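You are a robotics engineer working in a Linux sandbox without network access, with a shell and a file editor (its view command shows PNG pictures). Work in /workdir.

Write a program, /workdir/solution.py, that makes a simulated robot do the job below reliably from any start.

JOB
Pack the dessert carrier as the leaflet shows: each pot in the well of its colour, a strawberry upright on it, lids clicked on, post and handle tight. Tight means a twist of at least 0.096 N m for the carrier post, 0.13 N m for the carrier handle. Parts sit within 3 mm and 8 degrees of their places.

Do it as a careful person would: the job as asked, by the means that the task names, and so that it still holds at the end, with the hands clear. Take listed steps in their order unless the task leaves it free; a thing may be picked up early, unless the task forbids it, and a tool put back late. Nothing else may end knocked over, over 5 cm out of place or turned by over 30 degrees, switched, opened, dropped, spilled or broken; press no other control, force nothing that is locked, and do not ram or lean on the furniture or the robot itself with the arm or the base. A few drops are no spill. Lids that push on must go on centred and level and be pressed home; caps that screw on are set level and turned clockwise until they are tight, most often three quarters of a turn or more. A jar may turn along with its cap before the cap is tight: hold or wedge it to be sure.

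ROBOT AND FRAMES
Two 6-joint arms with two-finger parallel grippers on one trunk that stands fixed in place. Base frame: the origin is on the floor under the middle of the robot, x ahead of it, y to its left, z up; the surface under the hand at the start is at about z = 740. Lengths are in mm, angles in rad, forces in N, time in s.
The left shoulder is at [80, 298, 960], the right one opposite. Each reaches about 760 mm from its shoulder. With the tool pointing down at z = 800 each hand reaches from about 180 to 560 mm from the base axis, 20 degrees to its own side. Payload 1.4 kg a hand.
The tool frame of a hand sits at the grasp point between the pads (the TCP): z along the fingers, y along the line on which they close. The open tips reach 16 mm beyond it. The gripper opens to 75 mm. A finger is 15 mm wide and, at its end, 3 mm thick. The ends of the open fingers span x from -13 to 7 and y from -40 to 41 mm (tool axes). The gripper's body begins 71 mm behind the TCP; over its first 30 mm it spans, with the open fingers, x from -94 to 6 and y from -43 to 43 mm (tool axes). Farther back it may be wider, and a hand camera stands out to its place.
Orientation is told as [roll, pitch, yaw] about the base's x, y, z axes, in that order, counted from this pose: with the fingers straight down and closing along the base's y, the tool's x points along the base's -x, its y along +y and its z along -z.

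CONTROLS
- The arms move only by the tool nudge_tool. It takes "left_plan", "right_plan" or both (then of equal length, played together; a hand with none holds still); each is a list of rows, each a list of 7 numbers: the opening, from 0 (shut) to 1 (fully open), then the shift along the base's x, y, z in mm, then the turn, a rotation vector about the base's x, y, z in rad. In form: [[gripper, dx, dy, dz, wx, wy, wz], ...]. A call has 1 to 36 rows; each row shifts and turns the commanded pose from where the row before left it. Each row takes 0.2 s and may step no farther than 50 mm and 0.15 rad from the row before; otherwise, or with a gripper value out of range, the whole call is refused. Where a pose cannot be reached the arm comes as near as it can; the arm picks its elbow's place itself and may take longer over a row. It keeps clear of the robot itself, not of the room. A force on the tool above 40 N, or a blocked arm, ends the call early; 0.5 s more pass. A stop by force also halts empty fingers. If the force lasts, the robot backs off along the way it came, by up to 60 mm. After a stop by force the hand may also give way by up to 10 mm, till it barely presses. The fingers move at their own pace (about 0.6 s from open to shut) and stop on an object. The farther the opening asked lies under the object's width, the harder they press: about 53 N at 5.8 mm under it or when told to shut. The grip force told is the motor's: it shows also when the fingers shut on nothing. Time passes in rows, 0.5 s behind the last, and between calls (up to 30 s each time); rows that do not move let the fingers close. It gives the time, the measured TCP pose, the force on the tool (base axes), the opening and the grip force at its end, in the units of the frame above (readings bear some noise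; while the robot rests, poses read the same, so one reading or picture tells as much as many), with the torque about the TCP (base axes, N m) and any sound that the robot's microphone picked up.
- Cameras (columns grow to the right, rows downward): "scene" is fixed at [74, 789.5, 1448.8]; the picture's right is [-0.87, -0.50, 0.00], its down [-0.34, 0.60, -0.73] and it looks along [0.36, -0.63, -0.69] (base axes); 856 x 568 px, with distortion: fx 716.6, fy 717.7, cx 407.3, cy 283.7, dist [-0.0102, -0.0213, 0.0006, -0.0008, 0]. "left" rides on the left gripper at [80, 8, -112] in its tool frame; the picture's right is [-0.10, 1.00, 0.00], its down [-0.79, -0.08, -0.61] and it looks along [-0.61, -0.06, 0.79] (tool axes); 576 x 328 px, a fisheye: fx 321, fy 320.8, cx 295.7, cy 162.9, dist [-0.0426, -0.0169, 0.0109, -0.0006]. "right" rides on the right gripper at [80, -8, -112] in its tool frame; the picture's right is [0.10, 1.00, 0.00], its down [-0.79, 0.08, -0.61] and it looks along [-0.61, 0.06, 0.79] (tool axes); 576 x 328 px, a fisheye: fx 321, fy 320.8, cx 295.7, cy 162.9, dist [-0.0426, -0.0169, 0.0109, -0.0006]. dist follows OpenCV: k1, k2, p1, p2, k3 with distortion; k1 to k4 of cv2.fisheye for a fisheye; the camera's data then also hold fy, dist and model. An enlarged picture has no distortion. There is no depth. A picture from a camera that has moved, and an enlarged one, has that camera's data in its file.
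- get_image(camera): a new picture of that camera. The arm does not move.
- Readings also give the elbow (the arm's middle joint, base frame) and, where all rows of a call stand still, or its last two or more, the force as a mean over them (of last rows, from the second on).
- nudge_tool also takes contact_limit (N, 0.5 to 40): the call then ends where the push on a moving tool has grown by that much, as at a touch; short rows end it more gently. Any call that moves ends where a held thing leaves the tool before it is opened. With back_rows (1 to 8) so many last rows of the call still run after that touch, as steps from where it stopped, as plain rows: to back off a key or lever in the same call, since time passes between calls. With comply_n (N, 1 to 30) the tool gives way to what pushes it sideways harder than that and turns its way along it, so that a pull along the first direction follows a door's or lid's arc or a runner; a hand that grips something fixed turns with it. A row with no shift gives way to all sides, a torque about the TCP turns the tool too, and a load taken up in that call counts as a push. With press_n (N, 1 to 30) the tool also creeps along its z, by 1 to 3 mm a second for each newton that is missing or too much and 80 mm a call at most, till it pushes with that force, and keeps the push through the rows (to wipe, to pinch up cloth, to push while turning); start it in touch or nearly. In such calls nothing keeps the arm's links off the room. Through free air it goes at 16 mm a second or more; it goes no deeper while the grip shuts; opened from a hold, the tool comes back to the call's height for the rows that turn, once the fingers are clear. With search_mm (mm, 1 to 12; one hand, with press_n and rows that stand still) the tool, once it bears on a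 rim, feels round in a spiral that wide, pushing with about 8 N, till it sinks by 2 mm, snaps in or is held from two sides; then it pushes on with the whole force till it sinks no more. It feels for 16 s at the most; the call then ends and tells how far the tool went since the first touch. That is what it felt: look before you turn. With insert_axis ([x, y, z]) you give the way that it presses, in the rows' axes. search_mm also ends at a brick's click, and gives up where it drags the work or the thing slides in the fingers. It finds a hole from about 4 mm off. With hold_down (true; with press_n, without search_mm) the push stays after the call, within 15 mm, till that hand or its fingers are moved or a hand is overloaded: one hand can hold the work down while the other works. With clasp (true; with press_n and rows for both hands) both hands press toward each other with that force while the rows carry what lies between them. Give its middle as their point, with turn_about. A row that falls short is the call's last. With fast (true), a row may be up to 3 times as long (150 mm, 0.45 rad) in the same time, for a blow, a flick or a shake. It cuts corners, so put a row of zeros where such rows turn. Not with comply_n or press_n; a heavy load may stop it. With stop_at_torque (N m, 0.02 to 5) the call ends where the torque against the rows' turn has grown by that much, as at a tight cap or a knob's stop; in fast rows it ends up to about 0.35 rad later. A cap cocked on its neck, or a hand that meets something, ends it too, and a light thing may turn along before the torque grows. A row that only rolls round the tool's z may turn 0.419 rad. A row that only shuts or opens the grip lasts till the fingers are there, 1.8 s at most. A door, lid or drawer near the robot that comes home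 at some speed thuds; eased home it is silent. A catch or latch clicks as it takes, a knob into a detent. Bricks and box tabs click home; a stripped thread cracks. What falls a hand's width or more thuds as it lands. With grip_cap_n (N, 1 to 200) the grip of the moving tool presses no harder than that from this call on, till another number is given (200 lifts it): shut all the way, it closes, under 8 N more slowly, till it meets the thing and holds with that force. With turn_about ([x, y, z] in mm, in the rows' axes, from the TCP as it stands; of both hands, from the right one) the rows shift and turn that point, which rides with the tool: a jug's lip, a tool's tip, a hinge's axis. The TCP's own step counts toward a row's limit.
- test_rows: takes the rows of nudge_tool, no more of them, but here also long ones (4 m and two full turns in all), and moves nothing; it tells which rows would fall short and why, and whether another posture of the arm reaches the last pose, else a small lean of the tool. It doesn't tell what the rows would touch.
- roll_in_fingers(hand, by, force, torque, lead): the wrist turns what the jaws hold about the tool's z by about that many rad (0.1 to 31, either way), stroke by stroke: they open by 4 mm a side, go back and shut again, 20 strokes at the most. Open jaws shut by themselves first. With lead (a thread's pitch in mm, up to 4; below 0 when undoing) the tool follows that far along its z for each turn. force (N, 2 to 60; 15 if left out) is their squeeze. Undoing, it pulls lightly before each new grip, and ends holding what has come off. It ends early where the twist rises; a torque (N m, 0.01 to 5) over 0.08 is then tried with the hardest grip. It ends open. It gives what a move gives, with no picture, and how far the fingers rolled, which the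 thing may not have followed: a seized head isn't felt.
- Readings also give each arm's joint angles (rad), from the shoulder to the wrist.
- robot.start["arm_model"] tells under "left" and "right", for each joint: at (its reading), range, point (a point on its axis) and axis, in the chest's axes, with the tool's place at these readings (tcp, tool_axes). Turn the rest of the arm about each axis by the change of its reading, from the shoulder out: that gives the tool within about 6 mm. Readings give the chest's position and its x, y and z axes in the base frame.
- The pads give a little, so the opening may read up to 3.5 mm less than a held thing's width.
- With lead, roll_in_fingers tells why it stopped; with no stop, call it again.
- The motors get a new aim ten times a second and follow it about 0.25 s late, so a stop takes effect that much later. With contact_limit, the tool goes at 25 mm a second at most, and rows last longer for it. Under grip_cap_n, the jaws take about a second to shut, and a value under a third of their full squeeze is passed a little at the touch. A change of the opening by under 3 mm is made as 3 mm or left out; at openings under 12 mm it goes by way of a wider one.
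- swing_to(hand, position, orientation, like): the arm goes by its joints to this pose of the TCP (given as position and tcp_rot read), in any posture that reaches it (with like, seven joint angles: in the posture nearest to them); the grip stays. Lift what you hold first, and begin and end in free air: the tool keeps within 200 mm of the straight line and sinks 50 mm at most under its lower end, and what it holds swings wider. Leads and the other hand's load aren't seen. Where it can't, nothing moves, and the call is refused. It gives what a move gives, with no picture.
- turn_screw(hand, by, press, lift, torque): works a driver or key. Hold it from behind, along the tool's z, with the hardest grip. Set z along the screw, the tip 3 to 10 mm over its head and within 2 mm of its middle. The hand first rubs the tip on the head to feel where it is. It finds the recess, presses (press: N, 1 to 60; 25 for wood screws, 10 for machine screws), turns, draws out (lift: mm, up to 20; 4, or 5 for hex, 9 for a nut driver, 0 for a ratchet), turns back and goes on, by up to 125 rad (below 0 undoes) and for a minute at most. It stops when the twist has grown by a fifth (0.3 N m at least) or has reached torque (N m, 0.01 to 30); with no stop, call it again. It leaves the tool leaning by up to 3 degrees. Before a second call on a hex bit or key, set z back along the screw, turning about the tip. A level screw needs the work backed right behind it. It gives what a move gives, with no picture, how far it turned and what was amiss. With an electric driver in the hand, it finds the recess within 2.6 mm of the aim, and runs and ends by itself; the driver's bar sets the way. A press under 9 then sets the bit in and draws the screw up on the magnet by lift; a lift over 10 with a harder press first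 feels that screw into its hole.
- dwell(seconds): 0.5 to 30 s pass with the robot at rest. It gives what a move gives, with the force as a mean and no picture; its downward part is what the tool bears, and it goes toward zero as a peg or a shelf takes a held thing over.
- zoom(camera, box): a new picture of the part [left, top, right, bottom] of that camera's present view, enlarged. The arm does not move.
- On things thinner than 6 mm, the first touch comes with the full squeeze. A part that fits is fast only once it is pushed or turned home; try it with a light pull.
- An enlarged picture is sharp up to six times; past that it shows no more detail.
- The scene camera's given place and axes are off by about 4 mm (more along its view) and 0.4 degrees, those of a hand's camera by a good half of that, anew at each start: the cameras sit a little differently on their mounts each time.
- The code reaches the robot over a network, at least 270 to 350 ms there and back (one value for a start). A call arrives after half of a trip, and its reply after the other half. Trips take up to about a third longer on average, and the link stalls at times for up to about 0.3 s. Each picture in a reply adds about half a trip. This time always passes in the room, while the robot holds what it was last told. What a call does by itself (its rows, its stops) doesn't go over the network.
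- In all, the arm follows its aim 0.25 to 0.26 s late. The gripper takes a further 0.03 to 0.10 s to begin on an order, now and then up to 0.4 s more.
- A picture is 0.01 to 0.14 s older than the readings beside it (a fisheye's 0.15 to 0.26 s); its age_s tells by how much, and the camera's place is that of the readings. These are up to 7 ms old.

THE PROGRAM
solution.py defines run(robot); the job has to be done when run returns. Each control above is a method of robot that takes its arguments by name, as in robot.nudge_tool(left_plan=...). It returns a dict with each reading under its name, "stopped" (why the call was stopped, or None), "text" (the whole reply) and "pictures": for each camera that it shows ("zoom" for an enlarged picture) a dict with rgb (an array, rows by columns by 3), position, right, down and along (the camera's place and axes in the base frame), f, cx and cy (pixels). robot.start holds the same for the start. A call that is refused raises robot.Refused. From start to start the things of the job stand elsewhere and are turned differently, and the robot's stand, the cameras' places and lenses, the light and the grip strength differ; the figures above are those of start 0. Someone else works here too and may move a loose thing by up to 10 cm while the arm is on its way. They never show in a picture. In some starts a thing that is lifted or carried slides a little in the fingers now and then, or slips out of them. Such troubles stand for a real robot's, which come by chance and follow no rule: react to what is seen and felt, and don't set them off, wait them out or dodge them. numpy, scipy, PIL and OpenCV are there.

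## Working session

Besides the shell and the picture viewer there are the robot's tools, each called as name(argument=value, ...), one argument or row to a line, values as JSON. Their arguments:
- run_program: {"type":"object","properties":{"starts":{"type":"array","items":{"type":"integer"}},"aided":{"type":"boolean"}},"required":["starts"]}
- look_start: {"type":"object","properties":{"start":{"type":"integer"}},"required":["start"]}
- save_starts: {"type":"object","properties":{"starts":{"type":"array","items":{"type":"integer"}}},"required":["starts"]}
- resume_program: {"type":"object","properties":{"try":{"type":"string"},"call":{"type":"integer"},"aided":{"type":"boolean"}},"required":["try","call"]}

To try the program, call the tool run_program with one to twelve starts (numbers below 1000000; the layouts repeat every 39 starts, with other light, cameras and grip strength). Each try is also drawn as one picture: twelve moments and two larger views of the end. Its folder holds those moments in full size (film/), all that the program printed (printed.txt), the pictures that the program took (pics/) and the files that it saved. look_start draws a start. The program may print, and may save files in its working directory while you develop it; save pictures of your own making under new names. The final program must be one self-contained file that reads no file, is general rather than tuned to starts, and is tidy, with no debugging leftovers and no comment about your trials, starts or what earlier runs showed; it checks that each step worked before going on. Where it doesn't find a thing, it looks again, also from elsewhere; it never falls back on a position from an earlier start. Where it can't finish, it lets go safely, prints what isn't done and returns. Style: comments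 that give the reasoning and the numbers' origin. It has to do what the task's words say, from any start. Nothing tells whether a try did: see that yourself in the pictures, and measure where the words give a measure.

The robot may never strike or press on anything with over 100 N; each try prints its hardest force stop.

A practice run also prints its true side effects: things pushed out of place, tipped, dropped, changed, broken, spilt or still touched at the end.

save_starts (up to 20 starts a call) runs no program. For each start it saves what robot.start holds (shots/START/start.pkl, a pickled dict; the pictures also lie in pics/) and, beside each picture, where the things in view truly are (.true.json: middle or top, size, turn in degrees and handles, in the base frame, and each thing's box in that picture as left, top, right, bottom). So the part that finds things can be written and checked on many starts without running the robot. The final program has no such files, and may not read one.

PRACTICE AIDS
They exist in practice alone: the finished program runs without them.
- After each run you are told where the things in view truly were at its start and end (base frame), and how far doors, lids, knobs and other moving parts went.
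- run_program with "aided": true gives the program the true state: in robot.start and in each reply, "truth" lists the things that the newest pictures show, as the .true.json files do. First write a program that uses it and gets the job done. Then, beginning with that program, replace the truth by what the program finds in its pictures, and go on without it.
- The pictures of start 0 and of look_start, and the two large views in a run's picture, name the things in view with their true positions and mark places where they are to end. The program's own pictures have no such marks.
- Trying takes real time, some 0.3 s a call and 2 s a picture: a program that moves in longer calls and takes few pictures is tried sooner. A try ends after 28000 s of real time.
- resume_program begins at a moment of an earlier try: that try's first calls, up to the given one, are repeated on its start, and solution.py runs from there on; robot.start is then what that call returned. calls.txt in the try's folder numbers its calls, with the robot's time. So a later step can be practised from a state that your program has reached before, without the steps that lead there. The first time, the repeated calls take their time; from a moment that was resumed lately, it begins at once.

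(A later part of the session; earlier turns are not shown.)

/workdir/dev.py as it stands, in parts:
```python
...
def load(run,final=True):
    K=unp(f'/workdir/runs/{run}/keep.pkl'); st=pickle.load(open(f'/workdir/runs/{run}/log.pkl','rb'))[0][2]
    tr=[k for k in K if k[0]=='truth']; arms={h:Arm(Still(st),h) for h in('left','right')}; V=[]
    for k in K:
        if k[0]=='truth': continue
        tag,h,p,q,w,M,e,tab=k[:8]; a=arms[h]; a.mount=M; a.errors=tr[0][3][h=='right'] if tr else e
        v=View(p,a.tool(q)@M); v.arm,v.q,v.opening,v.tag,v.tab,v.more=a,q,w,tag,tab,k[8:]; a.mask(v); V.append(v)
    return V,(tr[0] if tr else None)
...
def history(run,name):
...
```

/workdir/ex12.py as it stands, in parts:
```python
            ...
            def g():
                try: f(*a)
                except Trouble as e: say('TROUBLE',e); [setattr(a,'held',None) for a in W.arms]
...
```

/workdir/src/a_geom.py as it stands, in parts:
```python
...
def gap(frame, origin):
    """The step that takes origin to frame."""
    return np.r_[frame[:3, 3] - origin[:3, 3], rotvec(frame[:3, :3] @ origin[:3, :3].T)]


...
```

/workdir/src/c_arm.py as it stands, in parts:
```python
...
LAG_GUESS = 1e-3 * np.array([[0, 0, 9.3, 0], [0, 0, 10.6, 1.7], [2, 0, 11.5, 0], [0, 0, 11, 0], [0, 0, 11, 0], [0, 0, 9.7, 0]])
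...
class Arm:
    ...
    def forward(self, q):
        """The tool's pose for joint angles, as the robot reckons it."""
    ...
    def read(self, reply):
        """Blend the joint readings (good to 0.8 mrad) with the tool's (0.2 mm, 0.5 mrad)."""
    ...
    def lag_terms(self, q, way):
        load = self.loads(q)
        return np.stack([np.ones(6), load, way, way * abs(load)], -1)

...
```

```bash
cd /workdir && cat > t_d8.py <<'E'
exec(open('dev.py').read())
np.set_printoptions(precision=0)
run,h=sys.argv[1:3]
a,H=history('031_start'+run,h); L=pickle.load(open(f'runs/031_start{run}/log.pkl','rb'))
sw=[i for i,(n,k,r) in enumerate(L) if n=='swing_to' and k['hand']==h]; print('resync',sw)
prev=None; last=-99
for j,rows,q,w,f,t in H:
    if prev is not None and len(rows)>6 and not L[j][2]['stopped']:
        way=np.sign(rows[-1]-rows[max(len(rows)-7,0)]); ok=abs(rows[-1]-rows[max(len(rows)-7,0)])>0.03
        if ok.sum()>=5 and j-last>int(sys.argv[3]):
            last=j; lag=(a.lag_terms(q,way*ok)*LAG_GUESS).sum(1); A,B=a.forward(q+lag),a.forward(rows[-1]); g=gap(A,B)
            print(j,np.array2string(q[[0,2,5]],precision=1),'pos',g[:3],'rot tool',B[:3,:3].T@g[3:]*1e3,'el',round((q+lag-rows[-1])[2]*1e3))
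    prev=q
E
python3 t_d8.py 208 right 8 | sed 's/  */ /g; s/\[ /[/g'; python3 t_d8.py 34 left 25 | sed 's/  */ /g; s/\[ /[/g'
```

```text
resync []
43 [0.1 1.1 -1.3] pos [4. -2. -1.] rot tool [12. -0. -10.] el 7
88 [-0.5 1.7 -0. ] pos [-4. -0. -2.] rot tool [11. 9. -0.] el 14
454 [0.5 2.1 0. ] pos [-1. -0. -1.] rot tool [-5. -0. 1.] el 5
640 [0.6 0.9 -1.1] pos [-2. 1. -5.] rot tool [-24. -5. 6.] el -20
656 [0.8 1.4 0.1] pos [-1. -0. -2.] rot tool [-8. 13. -0.] el -5
702 [0.3 1.9 -0. ] pos [0. -1. -7.] rot tool [2. 3. 10.] el 17
753 [0.8 1. -0.6] pos [1. 1. -10.] rot tool [-26. 25. -9.] el -39
770 [-0.5 1.7 -0. ] pos [-2. 1. -4.] rot tool [-15. 16. -6.] el 12
786 [0.6 0.6 -1.4] pos [32. 21. -6.] rot tool [83. -8. -75.] el -132
821 [-0.2 1.5 0.1] pos [41. 42. -39.] rot tool [122. -27. -95.] el 71
831 [0.7 0.6 -1.3] pos [43. 36. -48.] rot tool [97. -25. -72.] el -29
854 [-0.2 1.5 0.1] pos [41. 42. -39.] rot tool [121. -25. -96.] el 71
864 [0.7 0.7 -1.3] pos [45. 37. -43.] rot tool [112. -26. -83.] el -23
887 [-0.2 1.5 0.1] pos [42. 42. -39.] rot tool [122. -25. -98.] el 68
897 [0.7 0.7 -1.3] pos [45. 36. -45.] rot tool [108. -22. -77.] el -22
resync [711]
32 [0.3 1. -1.3] pos [0. -1. -7.] rot tool [15. 0. -8.] el -5
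296 [0.4 1.3 -1.4] pos [4. 2. -6.] rot tool [5. 17. -5.] el -29
324 [-0.5 1.5 -1.3] pos [-0. -2. -3.] rot tool [10. -9. -6.] el 5
420 [-0.3 2.1 0.1] pos [3. -2. 0.] rot tool [-2. -17. -3.] el 7
455 [-0.5 2.4 -1.6] pos [3. -4. -1.] rot tool [-3. -7. -6.] el 4
606 [0.5 1.1 -1.2] pos [5. 1. -4.] rot tool [10. 0. -11.] el -45
788 [0.5 1.1 -1.2] pos [0. 4. -5.] rot tool [6. -1. -10.] el 18
828 [0.2 1.7 -1.4] pos [-1. -1. -3.] rot tool [-2. -0. -3.] el 14
865 [-0.5 1.7 0.1] pos [-3. 1. -0.] rot tool [-12. 9. 0.] el 3
1026 [0.7 1.3 -0.1] pos [-1. -1. -4.] rot tool [14. 14. -1.] el -3
1085 [0.8 1.3 0.5] pos [-0. -1. -10.] rot tool [1. 17. 15.] el 14
1116 [0.8 1.3 0.5] pos [-5. -0. -11.] rot tool [-3. 25. 21.] el 21
1148 [0.8 1.2 1. ] pos [1. 0. -13.] rot tool [-4. 12. 27.] el 28
1180 [0.7 1.3 0.5] pos [-1. 4. -10.] rot tool [-8. 28. 31.] el 13
1212 [0.7 1.3 0.4] pos [2. 4. -13.] rot tool [-12. 29. 32.] el 8
1244 [0.8 1.3 0.5] pos [0. 3. -11.] rot tool [-8. 25. 30.] el 12
1274 [0.7 1.3 0.5] pos [-0. 4. -12.] rot tool [-10. 29. 24.] el 15
1303 [0.7 1.3 0.5] pos [1. 2. -13.] rot tool [-14. 29. 24.] el 7
```

```bash
cd /workdir && wc -l src/*.py && cat src/a_geom.py src/c_arm.py
```

```text
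    86 src/a_geom.py
   288 src/b_vision.py
   396 src/c_arm.py
   219 src/d_things.py
   375 src/e_world.py
   660 src/f_hands.py
   345 src/g_job.py
    74 src/h_run.py
  2443 total
import functools
import itertools
from typing import NamedTuple

import cv2
import numpy as np
from scipy.ndimage import gaussian_filter1d, map_coordinates
from scipy.optimize import least_squares
from scipy.spatial.transform import Rotation

TABLE = 740.0
UP = np.array([0.0, 0.0, 1.0])
DOWN_AXES = np.diag([-1.0, 1.0, -1.0])  # tool axes at roll = pitch = yaw = 0


# ------------------------------------------------------------------ geometry

def rot(vector):
    return cv2.Rodrigues(np.asarray(vector, float))[0]


def rotvec(matrix):
    return Rotation.from_matrix(matrix).as_rotvec()


def pose(position=(0, 0, 0), axes=None):
    out = np.eye(4)
    out[:3, 3] = position
    if axes is not None:
        out[:3, :3] = axes
    return out


def inv(frame):
    return pose(-frame[:3, :3].T @ frame[:3, 3], frame[:3, :3].T)


def apply(frame, points):
    return np.asarray(points, float) @ frame[:3, :3].T + frame[:3, 3]


def nudged(frame, step):
    """The frame shifted by step[:3] and turned by step[3:] about its own origin, in outer axes."""
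    return pose(frame[:3, 3] + step[:3], rot(step[3:]) @ frame[:3, :3])


def shifted(frame, shift):
    return pose(frame[:3, 3] + shift, frame[:3, :3])


def gap(frame, origin):
    """The step that takes origin to frame."""
    return np.r_[frame[:3, 3] - origin[:3, 3], rotvec(frame[:3, :3] @ origin[:3, :3].T)]


def upright(x, y, z=TABLE, yaw=0.0):
    return pose((x, y, z), rot(yaw * UP))


def yaw_of(frame):
    return np.arctan2(frame[1, 0], frame[0, 0])


def hand_axes(yaw, lean=0.0):
    """Tool axes: yaw about the vertical; lean > 0 points the fingers away from the camera."""
    return rot(yaw * UP) @ rot([0, -lean, 0]) @ DOWN_AXES


def wrap(angle, period=2 * np.pi):
    return (angle + period / 2) % period - period / 2


def aligned(frame, like, period):
    """Of the poses in which a thing looks the same, turned by whole periods (None: by any angle), the nearest to `like`."""
    turn = yaw_of(frame) - yaw_of(like)
    return frame @ upright(0, 0, 0, (wrap(turn, period) if period else 0) - turn)


def norm(vector):
    return np.linalg.norm(vector, axis=-1)


def heading(angle):
    return np.array([np.cos(angle), np.sin(angle), 0.0])


# ---------------------------------------------------------------------- arms

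# Link lengths as robot.start["arm_model"] gives them, with all joints at zero.
SHOULDER_OUT, UPPER_ARM, FOREARM, ELBOW_KINK, WRIST = 20.0, 264.0, 252.24, 0.2402, 74.0
TCP_FROM_WRIST = np.array([44.0, 0.0, 166.3])
JOINTS = [0, 1, 3, 4, 5, 6]  # of the seven readings; the third is fixed
YAW, SHOULDER, ELBOW, PITCH, SWING, ROLL = range(6)
STIFFNESS = np.array([80.0, 80.0, 80.0, 10.0, 10.0, 10.0])  # N m/rad, from the sag under a known load
OPEN = 75.0

# The true hand is not where it is read. Its error is modelled by joint offsets, joint sag per N m
# and a shift and tilt of the arm's foot; these are their expected sizes.
ERROR_SPREAD = np.array([0.04] * 6 + [0.004, 0.004, 0.012, 0.012] + [3.0] * 3 + [0.012] * 3)

# A link trails its motor by the joint's play (rad; gravity takes it up in the loaded joints) and by a share
# of the motor's own lag. Both are fitted to pairs of pictures of the base, taken after moves in opposite ways.
PLAY, GIVE = 1e-3 * np.array([3.0, 0.2, 0, 0.4, 0.7, 0.3]), 0.046

# Friction and play leave a link behind its command by (1, load, way, way * |load|) times these, in rad.
LAG_GUESS = 1e-3 * np.array([[0, 0, 9.3, 0], [0, 0, 10.6, 1.7], [2, 0, 11.5, 0], [0, 0, 11, 0], [0, 0, 11, 0], [0, 0, 9.7, 0]])
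LAG_SPREAD = 1e-3 * np.array([[1, 1, 2, 1], [4, 0.6, 4, 0.5], [4, 0.6, 4, 0.5], [3, 3, 4, 3], [3, 3, 4, 3], [2, 1, 4, 1]])


class Trouble(Exception):
    """A step did not work."""


class OutOfReach(Trouble):
    """There is no way to take hold of a thing."""


def turns(axis, angles):
    return Rotation.from_rotvec(np.outer(np.ravel(angles), np.eye(3)[axis])).as_matrix().reshape(*np.shape(angles), 3, 3)


def finger(width, side):
    """The corners of a finger's tip, middle and root sections (x from, x to, thickness, z), from its silhouette."""
    sections = ((-4.6, 6.9, 2.9, 15.7), (-26, 6.5, 7.8, -10.5), (-46, 7, 22, -45), (-62, 7, 26, -50), (-66, 7, 26, -66))
    return np.array([[(x, side * (width / 2 + y), z) for x in (back, front) for y in (0.15, thick)]
                     for back, front, thick, z in sections])


def hand_screens(width):
    """What the hand hides from its own camera."""
    pieces = [Body(np.vstack(finger(width, side)[k:k + n]), ("black", "grey"), count=40)
              for side in (1, -1) for k, n in ((0, 2), (1, 2), (2, 3))]
    return pieces + [Body(rounded_box((51, 56, 20), 1, (-42, 0, -81)), None)]


class Arm:
    """One arm: its kinematics, its calibration and moves that make up for joint friction."""

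    def __init__(self, robot, name):
        self.robot, self.name, self.side = robot, name, 1 if name == "right" else -1
        model = robot.start["arm_model"][name]
        self.stops = np.array(model["range"])[JOINTS] + [0.005, -0.005]
        self.limits = self.stops + [0.035, -0.035]
        self.limits[ELBOW, 0] = 0.55  # short of the straight arm, where small steps need great joint moves
        self.root = np.array([*model["point"][0][:2], robot.start["chest position"][2]])
        self.errors, self.sightings = np.zeros(len(ERROR_SPREAD)), []
        self.lags, self.lag_model = [[] for _ in JOINTS], LAG_GUESS.copy()
        self.snapped, self.way, self.bias = False, np.zeros(6), np.zeros(6)
        self.q = self.command = np.array(robot.start[name + "_joint angles"])[JOINTS]
        self.read(robot.start)
        self.aimed = self.forward(self.motors)  # the robot's commanded pose
        self.opening, self.table, self.held, self.parked = min(self.width, OPEN), None, None, False
        self.mount = inv(self.forward(self.q)) @ camera_pose(robot.start["pictures"][name])

    # -- kinematics

    def forward(self, q):
        """The tool's pose for joint angles, as the robot reckons it."""
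        q = np.moveaxis(np.asarray(q, float), -1, 0)
        upper, fore, pitch = q[1], q[1] + q[2] - ELBOW_KINK, q[1] + q[2] + q[3]
        out = SHOULDER_OUT + UPPER_ARM * np.sin(upper) + FOREARM * np.sin(fore) + WRIST * np.sin(pitch)
        up = UPPER_ARM * np.cos(upper) + FOREARM * np.cos(fore) + WRIST * np.cos(pitch)
        yaw = self.side * q[0]
        frame = np.zeros((*np.shape(out), 4, 4))
        frame[..., :3, :3] = (turns(2, yaw) @ turns(1, pitch) @ turns(0, self.side * (q[4] - np.pi / 2))
                              @ turns(2, self.side * q[5]))
        wrist = self.root + np.stack([out * np.cos(yaw), out * np.sin(yaw), up], -1)
        frame[..., :3, 3], frame[..., 3, 3] = wrist + frame[..., :3, :3] @ TCP_FROM_WRIST, 1
        return frame

    def wrist_angles(self, yaw, axes):
        local = turns(2, -yaw) @ axes
        return (np.arctan2(-local[..., 0, 2], -local[..., 2, 2]) + np.pi,
                np.pi / 2 - self.side * np.arcsin(local[..., 1, 2].clip(-1, 1)),
                self.side * np.arctan2(local[..., 1, 0], local[..., 1, 1]))

    def backward(self, frame):
        x, y, z = np.moveaxis(frame[..., :3, 3] - frame[..., :3, :3] @ TCP_FROM_WRIST - self.root, -1, 0)
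        yaw = np.arctan2(y, x)
        pitch, swing, roll = self.wrist_angles(yaw, frame[..., :3, :3])
        out, up = np.hypot(x, y) - SHOULDER_OUT - WRIST * np.sin(pitch), z - WRIST * np.cos(pitch)
        bend = np.arccos(np.clip((out ** 2 + up ** 2 - UPPER_ARM ** 2 - FOREARM ** 2) / (2 * UPPER_ARM * FOREARM), -1, 1))
        upper = np.arctan2(out, up) - np.arctan2(FOREARM * np.sin(bend), UPPER_ARM + FOREARM * np.cos(bend))
        return np.stack([self.side * yaw, upper, bend + ELBOW_KINK, pitch - upper - bend - ELBOW_KINK, swing, roll], -1)

    @staticmethod
    def loads(q):
        """Rough gravity torques (N m) on the joints, for links of about a kilogram each."""
        q = np.moveaxis(np.asarray(q, float), -1, 0)
        pitch = q[1] + q[2] + q[3]
        hand = np.sin(pitch) * (1.0 + 0.6 * np.sin(q[4]))
        elbow = 5.2 * np.sin(q[1] + q[2] - ELBOW_KINK) + hand
        return np.stack([0 * hand, 8.5 * np.sin(q[1]) + elbow, elbow, hand, 0.6 * np.cos(pitch) * np.cos(q[4]), 0 * hand], -1)

    def bends(self, q, errors):
        return errors[:6] + self.loads(q) * np.r_[0, errors[6:10], 0]

    def foot(self, errors):
        return nudged(pose(self.root), errors[10:]) @ pose(-self.root)

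    def tool(self, q=None, errors=None):
        """Where the tool truly is."""
        q, errors = self.q if q is None else q, self.errors if errors is None else errors
        return self.foot(errors) @ self.forward(q + self.bends(q, errors))

    def solve(self, frame):
        """The joint readings at which the tool truly is at frame."""
        true = self.backward(inv(self.foot(self.errors)) @ frame)
        return true - self.bends(true - self.bends(true, self.errors), self.errors)

    def room(self, q):
        """How far the joints are from their limits; negative where a pose is out of reach."""
        return np.minimum(q - self.limits[:, 0], self.limits[:, 1] - q).min(-1)

    def slopes(self, q, point=(0, 0, 0), model=None):
        """Shift of a point of the tool, and the tool's turn, per rad of each joint."""
        frames = (model or self.tool)(q + 1e-5 * np.vstack([np.zeros(6), np.eye(6)])) @ pose(point)
        return np.stack([gap(frame, frames[0]) for frame in frames[1:]], 1) / 1e-5

    # -- readings and rows

    def read(self, reply):
        """Blend the joint readings (good to 0.8 mrad) with the tool's (0.2 mm, 0.5 mrad)."""
        q = np.array(reply[self.name + "_joint angles"])[JOINTS]
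        frame = pose(reply[self.name + "_position"],
                     Rotation.from_euler("xyz", reply[self.name + "_tcp_rot"]).as_matrix() @ DOWN_AXES)
        weight = np.array([4e-3] * 3 + [1.6] * 3)
        slopes = self.slopes(q, model=self.forward) * weight[:, None]
        q = q + np.linalg.solve(slopes.T @ slopes + np.eye(6), slopes.T @ (gap(frame, self.forward(q)) * weight))
        self.motors = q - GIVE * (self.command - q).clip(-0.06, 0.06)
        self.q = self.q.clip(self.motors - PLAY, self.motors + PLAY)
        self.width, self.squeeze = reply[self.name + "_width"], reply[self.name + "_gripper_force"]
        self.force = np.array(reply.get(self.name + "_mean force", reply[self.name + "_force"]))
        self.torque = np.array(reply[self.name + "_torque"])
        self.reply, self.snapped = reply, self.snapped or "snap" in str(reply.get("heard"))

    def send(self, commands, still=2, **options):
        """Command a series of joint angles, one to a row; False if the robot stopped early."""
        # Rows are steps, so a pose that the robot can't take would leave all the later ones astray.
        path = np.vstack([self.command, commands])
        if self.room(path).min() < min(self.room(self.command), 0) - 0.1 or abs(np.diff(path, axis=0)).max() > 0.8:
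            raise Trouble(f"the {self.name} arm can't go that way")
        commands, rows = np.clip(commands, *self.stops.T), []
        for frame in self.forward(commands):
            step = gap(frame, self.aimed)
            for parts in range(int(max(norm(step[:3]) / 49.5, norm(step[3:]) / 0.149)) + 1, 0, -1):
                # The robot rounds each shift to 0.1 mm, which adds up over many rows unless the rest is carried on.
                step = gap(frame, self.aimed) / parts
                rows.append(np.r_[step[:3].round(1), step[3:].round(4)])
                self.aimed = nudged(self.aimed, rows[-1])
        rows = [[self.opening / OPEN, *map(float, row)] for row in rows + [np.zeros(6)] * still]
        self.command = commands[-1]
        for first in range(0, len(rows), 36):
            self.read(self.robot.nudge_tool(**{self.name + "_plan": rows[first:first + 36]}, **options))
            if self.reply["stopped"] or "short by" in self.reply["text"]:
                self.resync()
                return False
        return True

    def resync(self):
        """After a stop the robot's commanded pose is unknown: give it a known one, where the arm is."""
        reply = self.reply
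        self.command, self.way, self.bias = self.q.copy(), np.zeros(6), np.zeros(6)
        frame = self.aimed = self.forward(self.q)
        angles = Rotation.from_matrix(frame[:3, :3] @ DOWN_AXES).as_euler("xyz")
        try:
            self.read(self.robot.swing_to(hand=self.name, position=frame[:3, 3].tolist(), orientation=angles.tolist(),
                                          like=list(reply[self.name + "_joint angles"])))
        except self.robot.Refused:
            pass
        self.reply = reply

    # -- friction

    def lag_terms(self, q, way):
        load = self.loads(q)
        return np.stack([np.ones(6), load, way, way * abs(load)], -1)

    def lag(self, q, way):
        return (self.lag_terms(q, way) * self.lag_model).sum(1)

    def learn_lag(self, moved):
        """Refit the friction of the joints that have just slid to rest in free air."""
        terms = self.lag_terms(self.q, self.way)
        for k in np.flatnonzero(moved):
            lag = self.command[k] - self.q[k]
            if abs(lag - terms[k] @ self.lag_model[k]) < 0.025:
                self.lags[k] = self.lags[k][-40:] + [np.r_[terms[k] * LAG_SPREAD[k], lag - terms[k] @ LAG_GUESS[k]]]
                data = np.array(self.lags[k]) / 0.003
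                change = np.linalg.solve(data[:, :4].T @ data[:, :4] + np.eye(4), data[:, :4].T @ data[:, 4])
                self.lag_model[k] = LAG_GUESS[k] + change * LAG_SPREAD[k]

    def follow(self, path, free=True, extra=0.0, **options):
        """Go through joint angles, each joint's command leading it by its friction, plus `extra`."""
        commands, reached, slid, bias = [], self.q.copy(), np.zeros(6), self.bias
        for q, more in zip(path, np.broadcast_to(extra, np.shape(path))):
            moves = abs(q - reached) > 5e-4
            way = np.where(moves, np.sign(q - reached), self.way)
            slid = np.where(way == self.way, slid, 0) + abs(q - reached) * moves
            # A joint that goes on the way it came keeps, for a while, the lag that it was seen to have.
            bias = np.where(way == self.way, bias, 0) * np.exp(-abs(q - reached) / 0.3)
            self.way, reached = way, np.where(moves, q, reached)
            # A joint that is to stay is commanded to the middle of its friction, where it sticks best.
            commands.append(reached + self.lag(reached, way * (slid > 0)) + bias * (slid > 0) + more)
        before = self.q
        done = self.send(np.array(commands), **options)
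        self.bias = bias * done
        if done:  # each link has been dragged along from where its joint last turned back
            self.q = (reached - self.way * slid).clip(self.motors - PLAY, self.motors + PLAY)
        if done and free:
            self.learn_lag(slid > 0.012)
            seen = (self.command - self.q - self.lag(self.q, self.way)).clip(-0.02, 0.02)
            # Half of a slid joint's lag beyond the model is chance; that of a stuck joint is all real.
            stuck = abs(self.q - before) < 0.0015
            self.bias = np.where(slid > 0, np.where(stuck, np.where(seen * self.way > 0, seen, bias), (seen + bias) / 2), bias)
        return done

    def glide(self, *legs, speed=46.0, **options):
        """Follow lines of joint angles at up to `speed` mm a row, easing in and out of each."""
        steps = [self.q]
        for leg in legs:
            path = np.vstack([steps[-1], leg])
            frames = self.forward(path)
            turn = Rotation.from_matrix(frames[1:, :3, :3] @ frames[:-1, :3, :3].transpose(0, 2, 1)).magnitude()
            rows = np.r_[0, np.cumsum(np.maximum(norm(np.diff(frames[:, :3, 3], axis=0)) / speed, turn / 0.135) + 1e-9)]
            count = np.arange(int(rows[-1]) + 3 if rows[-1] > 0.01 else 1)
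            marks = np.cumsum(np.minimum(np.minimum((count + 1) / 2, (len(count) - count) ** 1.5 / 6), 1))
            steps += list(np.stack([np.interp(marks * rows[-1] / marks[-1], rows, angle) for angle in path.T], 1))
        return self.follow(np.array(steps[1:]), **options)

    # -- moves

    def line(self, start, end):
        """Joint angles along a straight line between two poses of the tool."""
        step = gap(end, start)
        shares = np.linspace(0, 1, int(max(norm(step[:3]) / 8, norm(step[3:]) / 0.05)) + 2)[1:]
        return self.solve(np.array([nudged(start, share * step) for share in shares]))

    def sweep(self, start, end):
        """Joint angles from one posture to another, with the hand kept level in between."""
        shares = np.linspace(0, 1, int(abs(end - start).max() / 0.04) + 2)[1:, None]
        path = start + shares * (end - start)
        axes = self.forward(path)[:, :3, :3]
        up = np.einsum("nij,nj->ni", axes, (1 - shares) * self.forward(start)[2, :3] + shares * axes[-1, 2])
        axes = Rotation.from_rotvec(np.cross(up / norm(up)[:, None], UP)).as_matrix() @ axes
        pitch, swing, roll = self.wrist_angles(self.side * path[:, YAW], axes)
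        path[:, PITCH:] = np.c_[pitch - path[:, SHOULDER] - path[:, ELBOW], swing, roll]
        return path.clip(*(self.limits + [-0.03, 0.03]).T)

    def above(self, frame, height):
        """The pose raised to a height, and drawn in or pushed out until it is within reach."""
        if height <= frame[2, 3]:
            return frame
        out = (frame[:3, 3] - self.root) * [1, 1, 0]
        shifts = [UP * (height - frame[2, 3]) * rise + out / norm(out) * reach
                  for rise in (1, 0.7, 0.4) for reach in sorted(range(-160, 100, 10), key=abs)]
        frames = np.array([shifted(frame, shift) for shift in shifts] + [frame])
        return frames[np.argmax(np.r_[self.room(self.solve(frames))[:-1] > 0, True])]

    def nearest(self, target, point=(0, 0, 0), tilt=0.02, height=0.3):
        """Joint angles that bring a point of the tool to its place at the target pose, moving few joints.

        The wrist's joints stop more exactly than the great ones, so they do the work as long as the
        tool's attitude stays within `tilt` and the point's height within `height`.
        """
        goal, weight = target @ pose(point), np.array([1, 1, 0.3 / height, 5, 5, 5])
        for joints in ([PITCH, SWING], [PITCH, SWING, ROLL], [SHOULDER, PITCH, SWING], [SHOULDER, PITCH, SWING, ROLL],
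                       [YAW, SHOULDER, PITCH, SWING, ROLL], [SHOULDER, ELBOW, PITCH, SWING, ROLL]):
            q = self.q.copy()
            for _ in range(3):
                miss = gap(goal, self.tool(q) @ pose(point))
                q[joints] += np.linalg.lstsq(self.slopes(q, point)[:, joints] * weight[:, None], miss * weight, rcond=None)[0]
            miss = gap(goal, self.tool(q) @ pose(point))
            if (norm(miss[:2]) < 0.3 and abs(miss[2]) < height and norm(miss[3:5]) < tilt and abs(miss[5]) < 0.04
                    and self.room(q) > -0.03):
                return q
        return self.solve(target)

    def settle(self, target, point=(0, 0, 0), within=0.8, tilt=0.02, height=2.5, tries=4):
        """Correct the pose until the point is within so many mm of its place; gives the remaining miss."""
        for left in range(tries, -1, -1):
            miss = gap(target @ pose(point), self.tool() @ pose(point))
            if left == 0 or (norm(miss[:2]) < within and abs(miss[2]) < height + 0.5 and norm(miss[3:5]) < 1.3 * tilt
                             and abs(miss[5]) < 0.06):
                return miss
            self.glide([self.nearest(target, point, tilt, height)], speed=8)

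    def dipped(self, point, height):
        """The joint angles at which the shoulder alone has brought a point of the tool to a height."""
        q = self.q.copy()
        for _ in range(3):
            q[SHOULDER] += (height - apply(self.tool(q), point)[2]) / self.slopes(q, point)[2, SHOULDER]
        return q

    def aim(self, point, goal, within):
        """Steer with the wrist until the shoulder alone will bring a point of the tool down onto a goal.

        Every joint that slides stops a millimetre or so off, so the last move is left to a single one.
        """
        for left in range(6, -1, -1):
            low = self.dipped(point, goal[2])
            miss, slopes = (goal - apply(self.tool(low), point))[:2], self.slopes(low, point)
            say("aim", miss)  # DEV
            if norm(miss) < within * (1.5 if left < 3 else 1) or not left:
                return
            wrist = slopes[:, [PITCH, SWING]]
            step = np.linalg.solve((wrist - np.outer(slopes[:, SHOULDER], wrist[2] / slopes[2, SHOULDER]))[:2], miss)
            q = self.q.copy()
            q[[PITCH, SWING]] += step * (abs(step) > 0.35 * abs(step).max())
            self.follow([q])

    def dip(self, point, height, force=0.0):
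        """Bring a point of the tool to a height with the shoulder alone, or press with a force short of it."""
        q = self.dipped(point, height)
        path = np.linspace(self.q, q, 4)[1:]
        return self.follow(path, not force, np.outer([0, 0.5, 1], self.push(q, force, point)))

    def sunk(self, point, goal):
        """Joint angles that take a point of the tool down to a goal; the wrist steers, so no great joint turns back."""
        q = self.q.copy()
        for _ in range(3):
            miss, slopes = goal - apply(self.tool(q), point), self.slopes(q, point)
            q += np.linalg.solve(slopes, [0, 0, miss[2], 0, 0, 0]) * [0, 1, 1, 1, 0, 0]
            q[[PITCH, SWING]] += np.linalg.solve(slopes[:2, [PITCH, SWING]], miss[:2])
        return q

    def push(self, q, force, point):
        """What to add to a command so that a point of the tool presses down with a force."""
        return -self.slopes(q, point)[2] / 1000 * force / STIFFNESS

    def grip(self, opening, force=200.0):
        """Move the fingers, pressing with no more than `force`."""
        self.opening = float(np.clip(opening, 0, OPEN))
        self.send([self.command], still=0, grip_cap_n=force)
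        for _ in range(6):
            before = self.width
            if abs(self.width - self.opening) < 2:
                break
            self.send([self.command], still=0)
            if abs(self.width - before) < 0.5 and self.squeeze > 0.3 * min(force, 10):
                break

    def rest(self):
        """Take the friction's lead out of the command, so that nothing pulls on what the hand touches."""
        return self.follow([self.q], free=False, still=0)

    # -- the camera

    def look(self):
        picture = self.robot.get_image(camera=self.name)["pictures"][self.name]
        view = View(picture, self.tool() @ self.mount)
        view.arm, view.q, view.opening = self, self.q.copy(), self.width
        self.mask(view)
        self.table = view.classify(self.table).table
        return view

    def mask(self, view):
        view.hidden[:] = 0
        for body in hand_screens(view.opening):
            outline = view.pixels(apply(inv(self.mount), body.outline(self.mount[:3, 3])[0]))
            cv2.fillPoly(view.hidden, [np.rint(outline).astype(np.int32)], 1)
        view.hidden = cv2.dilate(view.hidden, np.ones((7, 7), np.uint8))

    def calibrate_mount(self, views):
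        """Find where the camera sits on the hand from the outline of the open fingers."""
        screens = hand_screens(OPEN)
        edges, rest = [screens[k] for k in (0, 1, 3, 4)], Body(rounded_box((60, 80, 25), 1, (-50, 0, -67)), None)
        for view in views:
            view.hidden[:] = 0
        fit = Fit(lambda x: [(view, inv(nudged(self.mount, x)), edges, edges + [rest]) for view in views],
                  [2.5] * 3 + [0.003] * 3, (12, 6, 3, 2))
        if fit.support > 0.5:
            self.mount = nudged(self.mount, fit.x)
        for view in views:
            self.mask(view)


def camera_pose(picture):
    return pose(picture["position"],
                Rotation.from_matrix(np.array([picture["right"], picture["down"], picture["along"]]).T).as_matrix())
```

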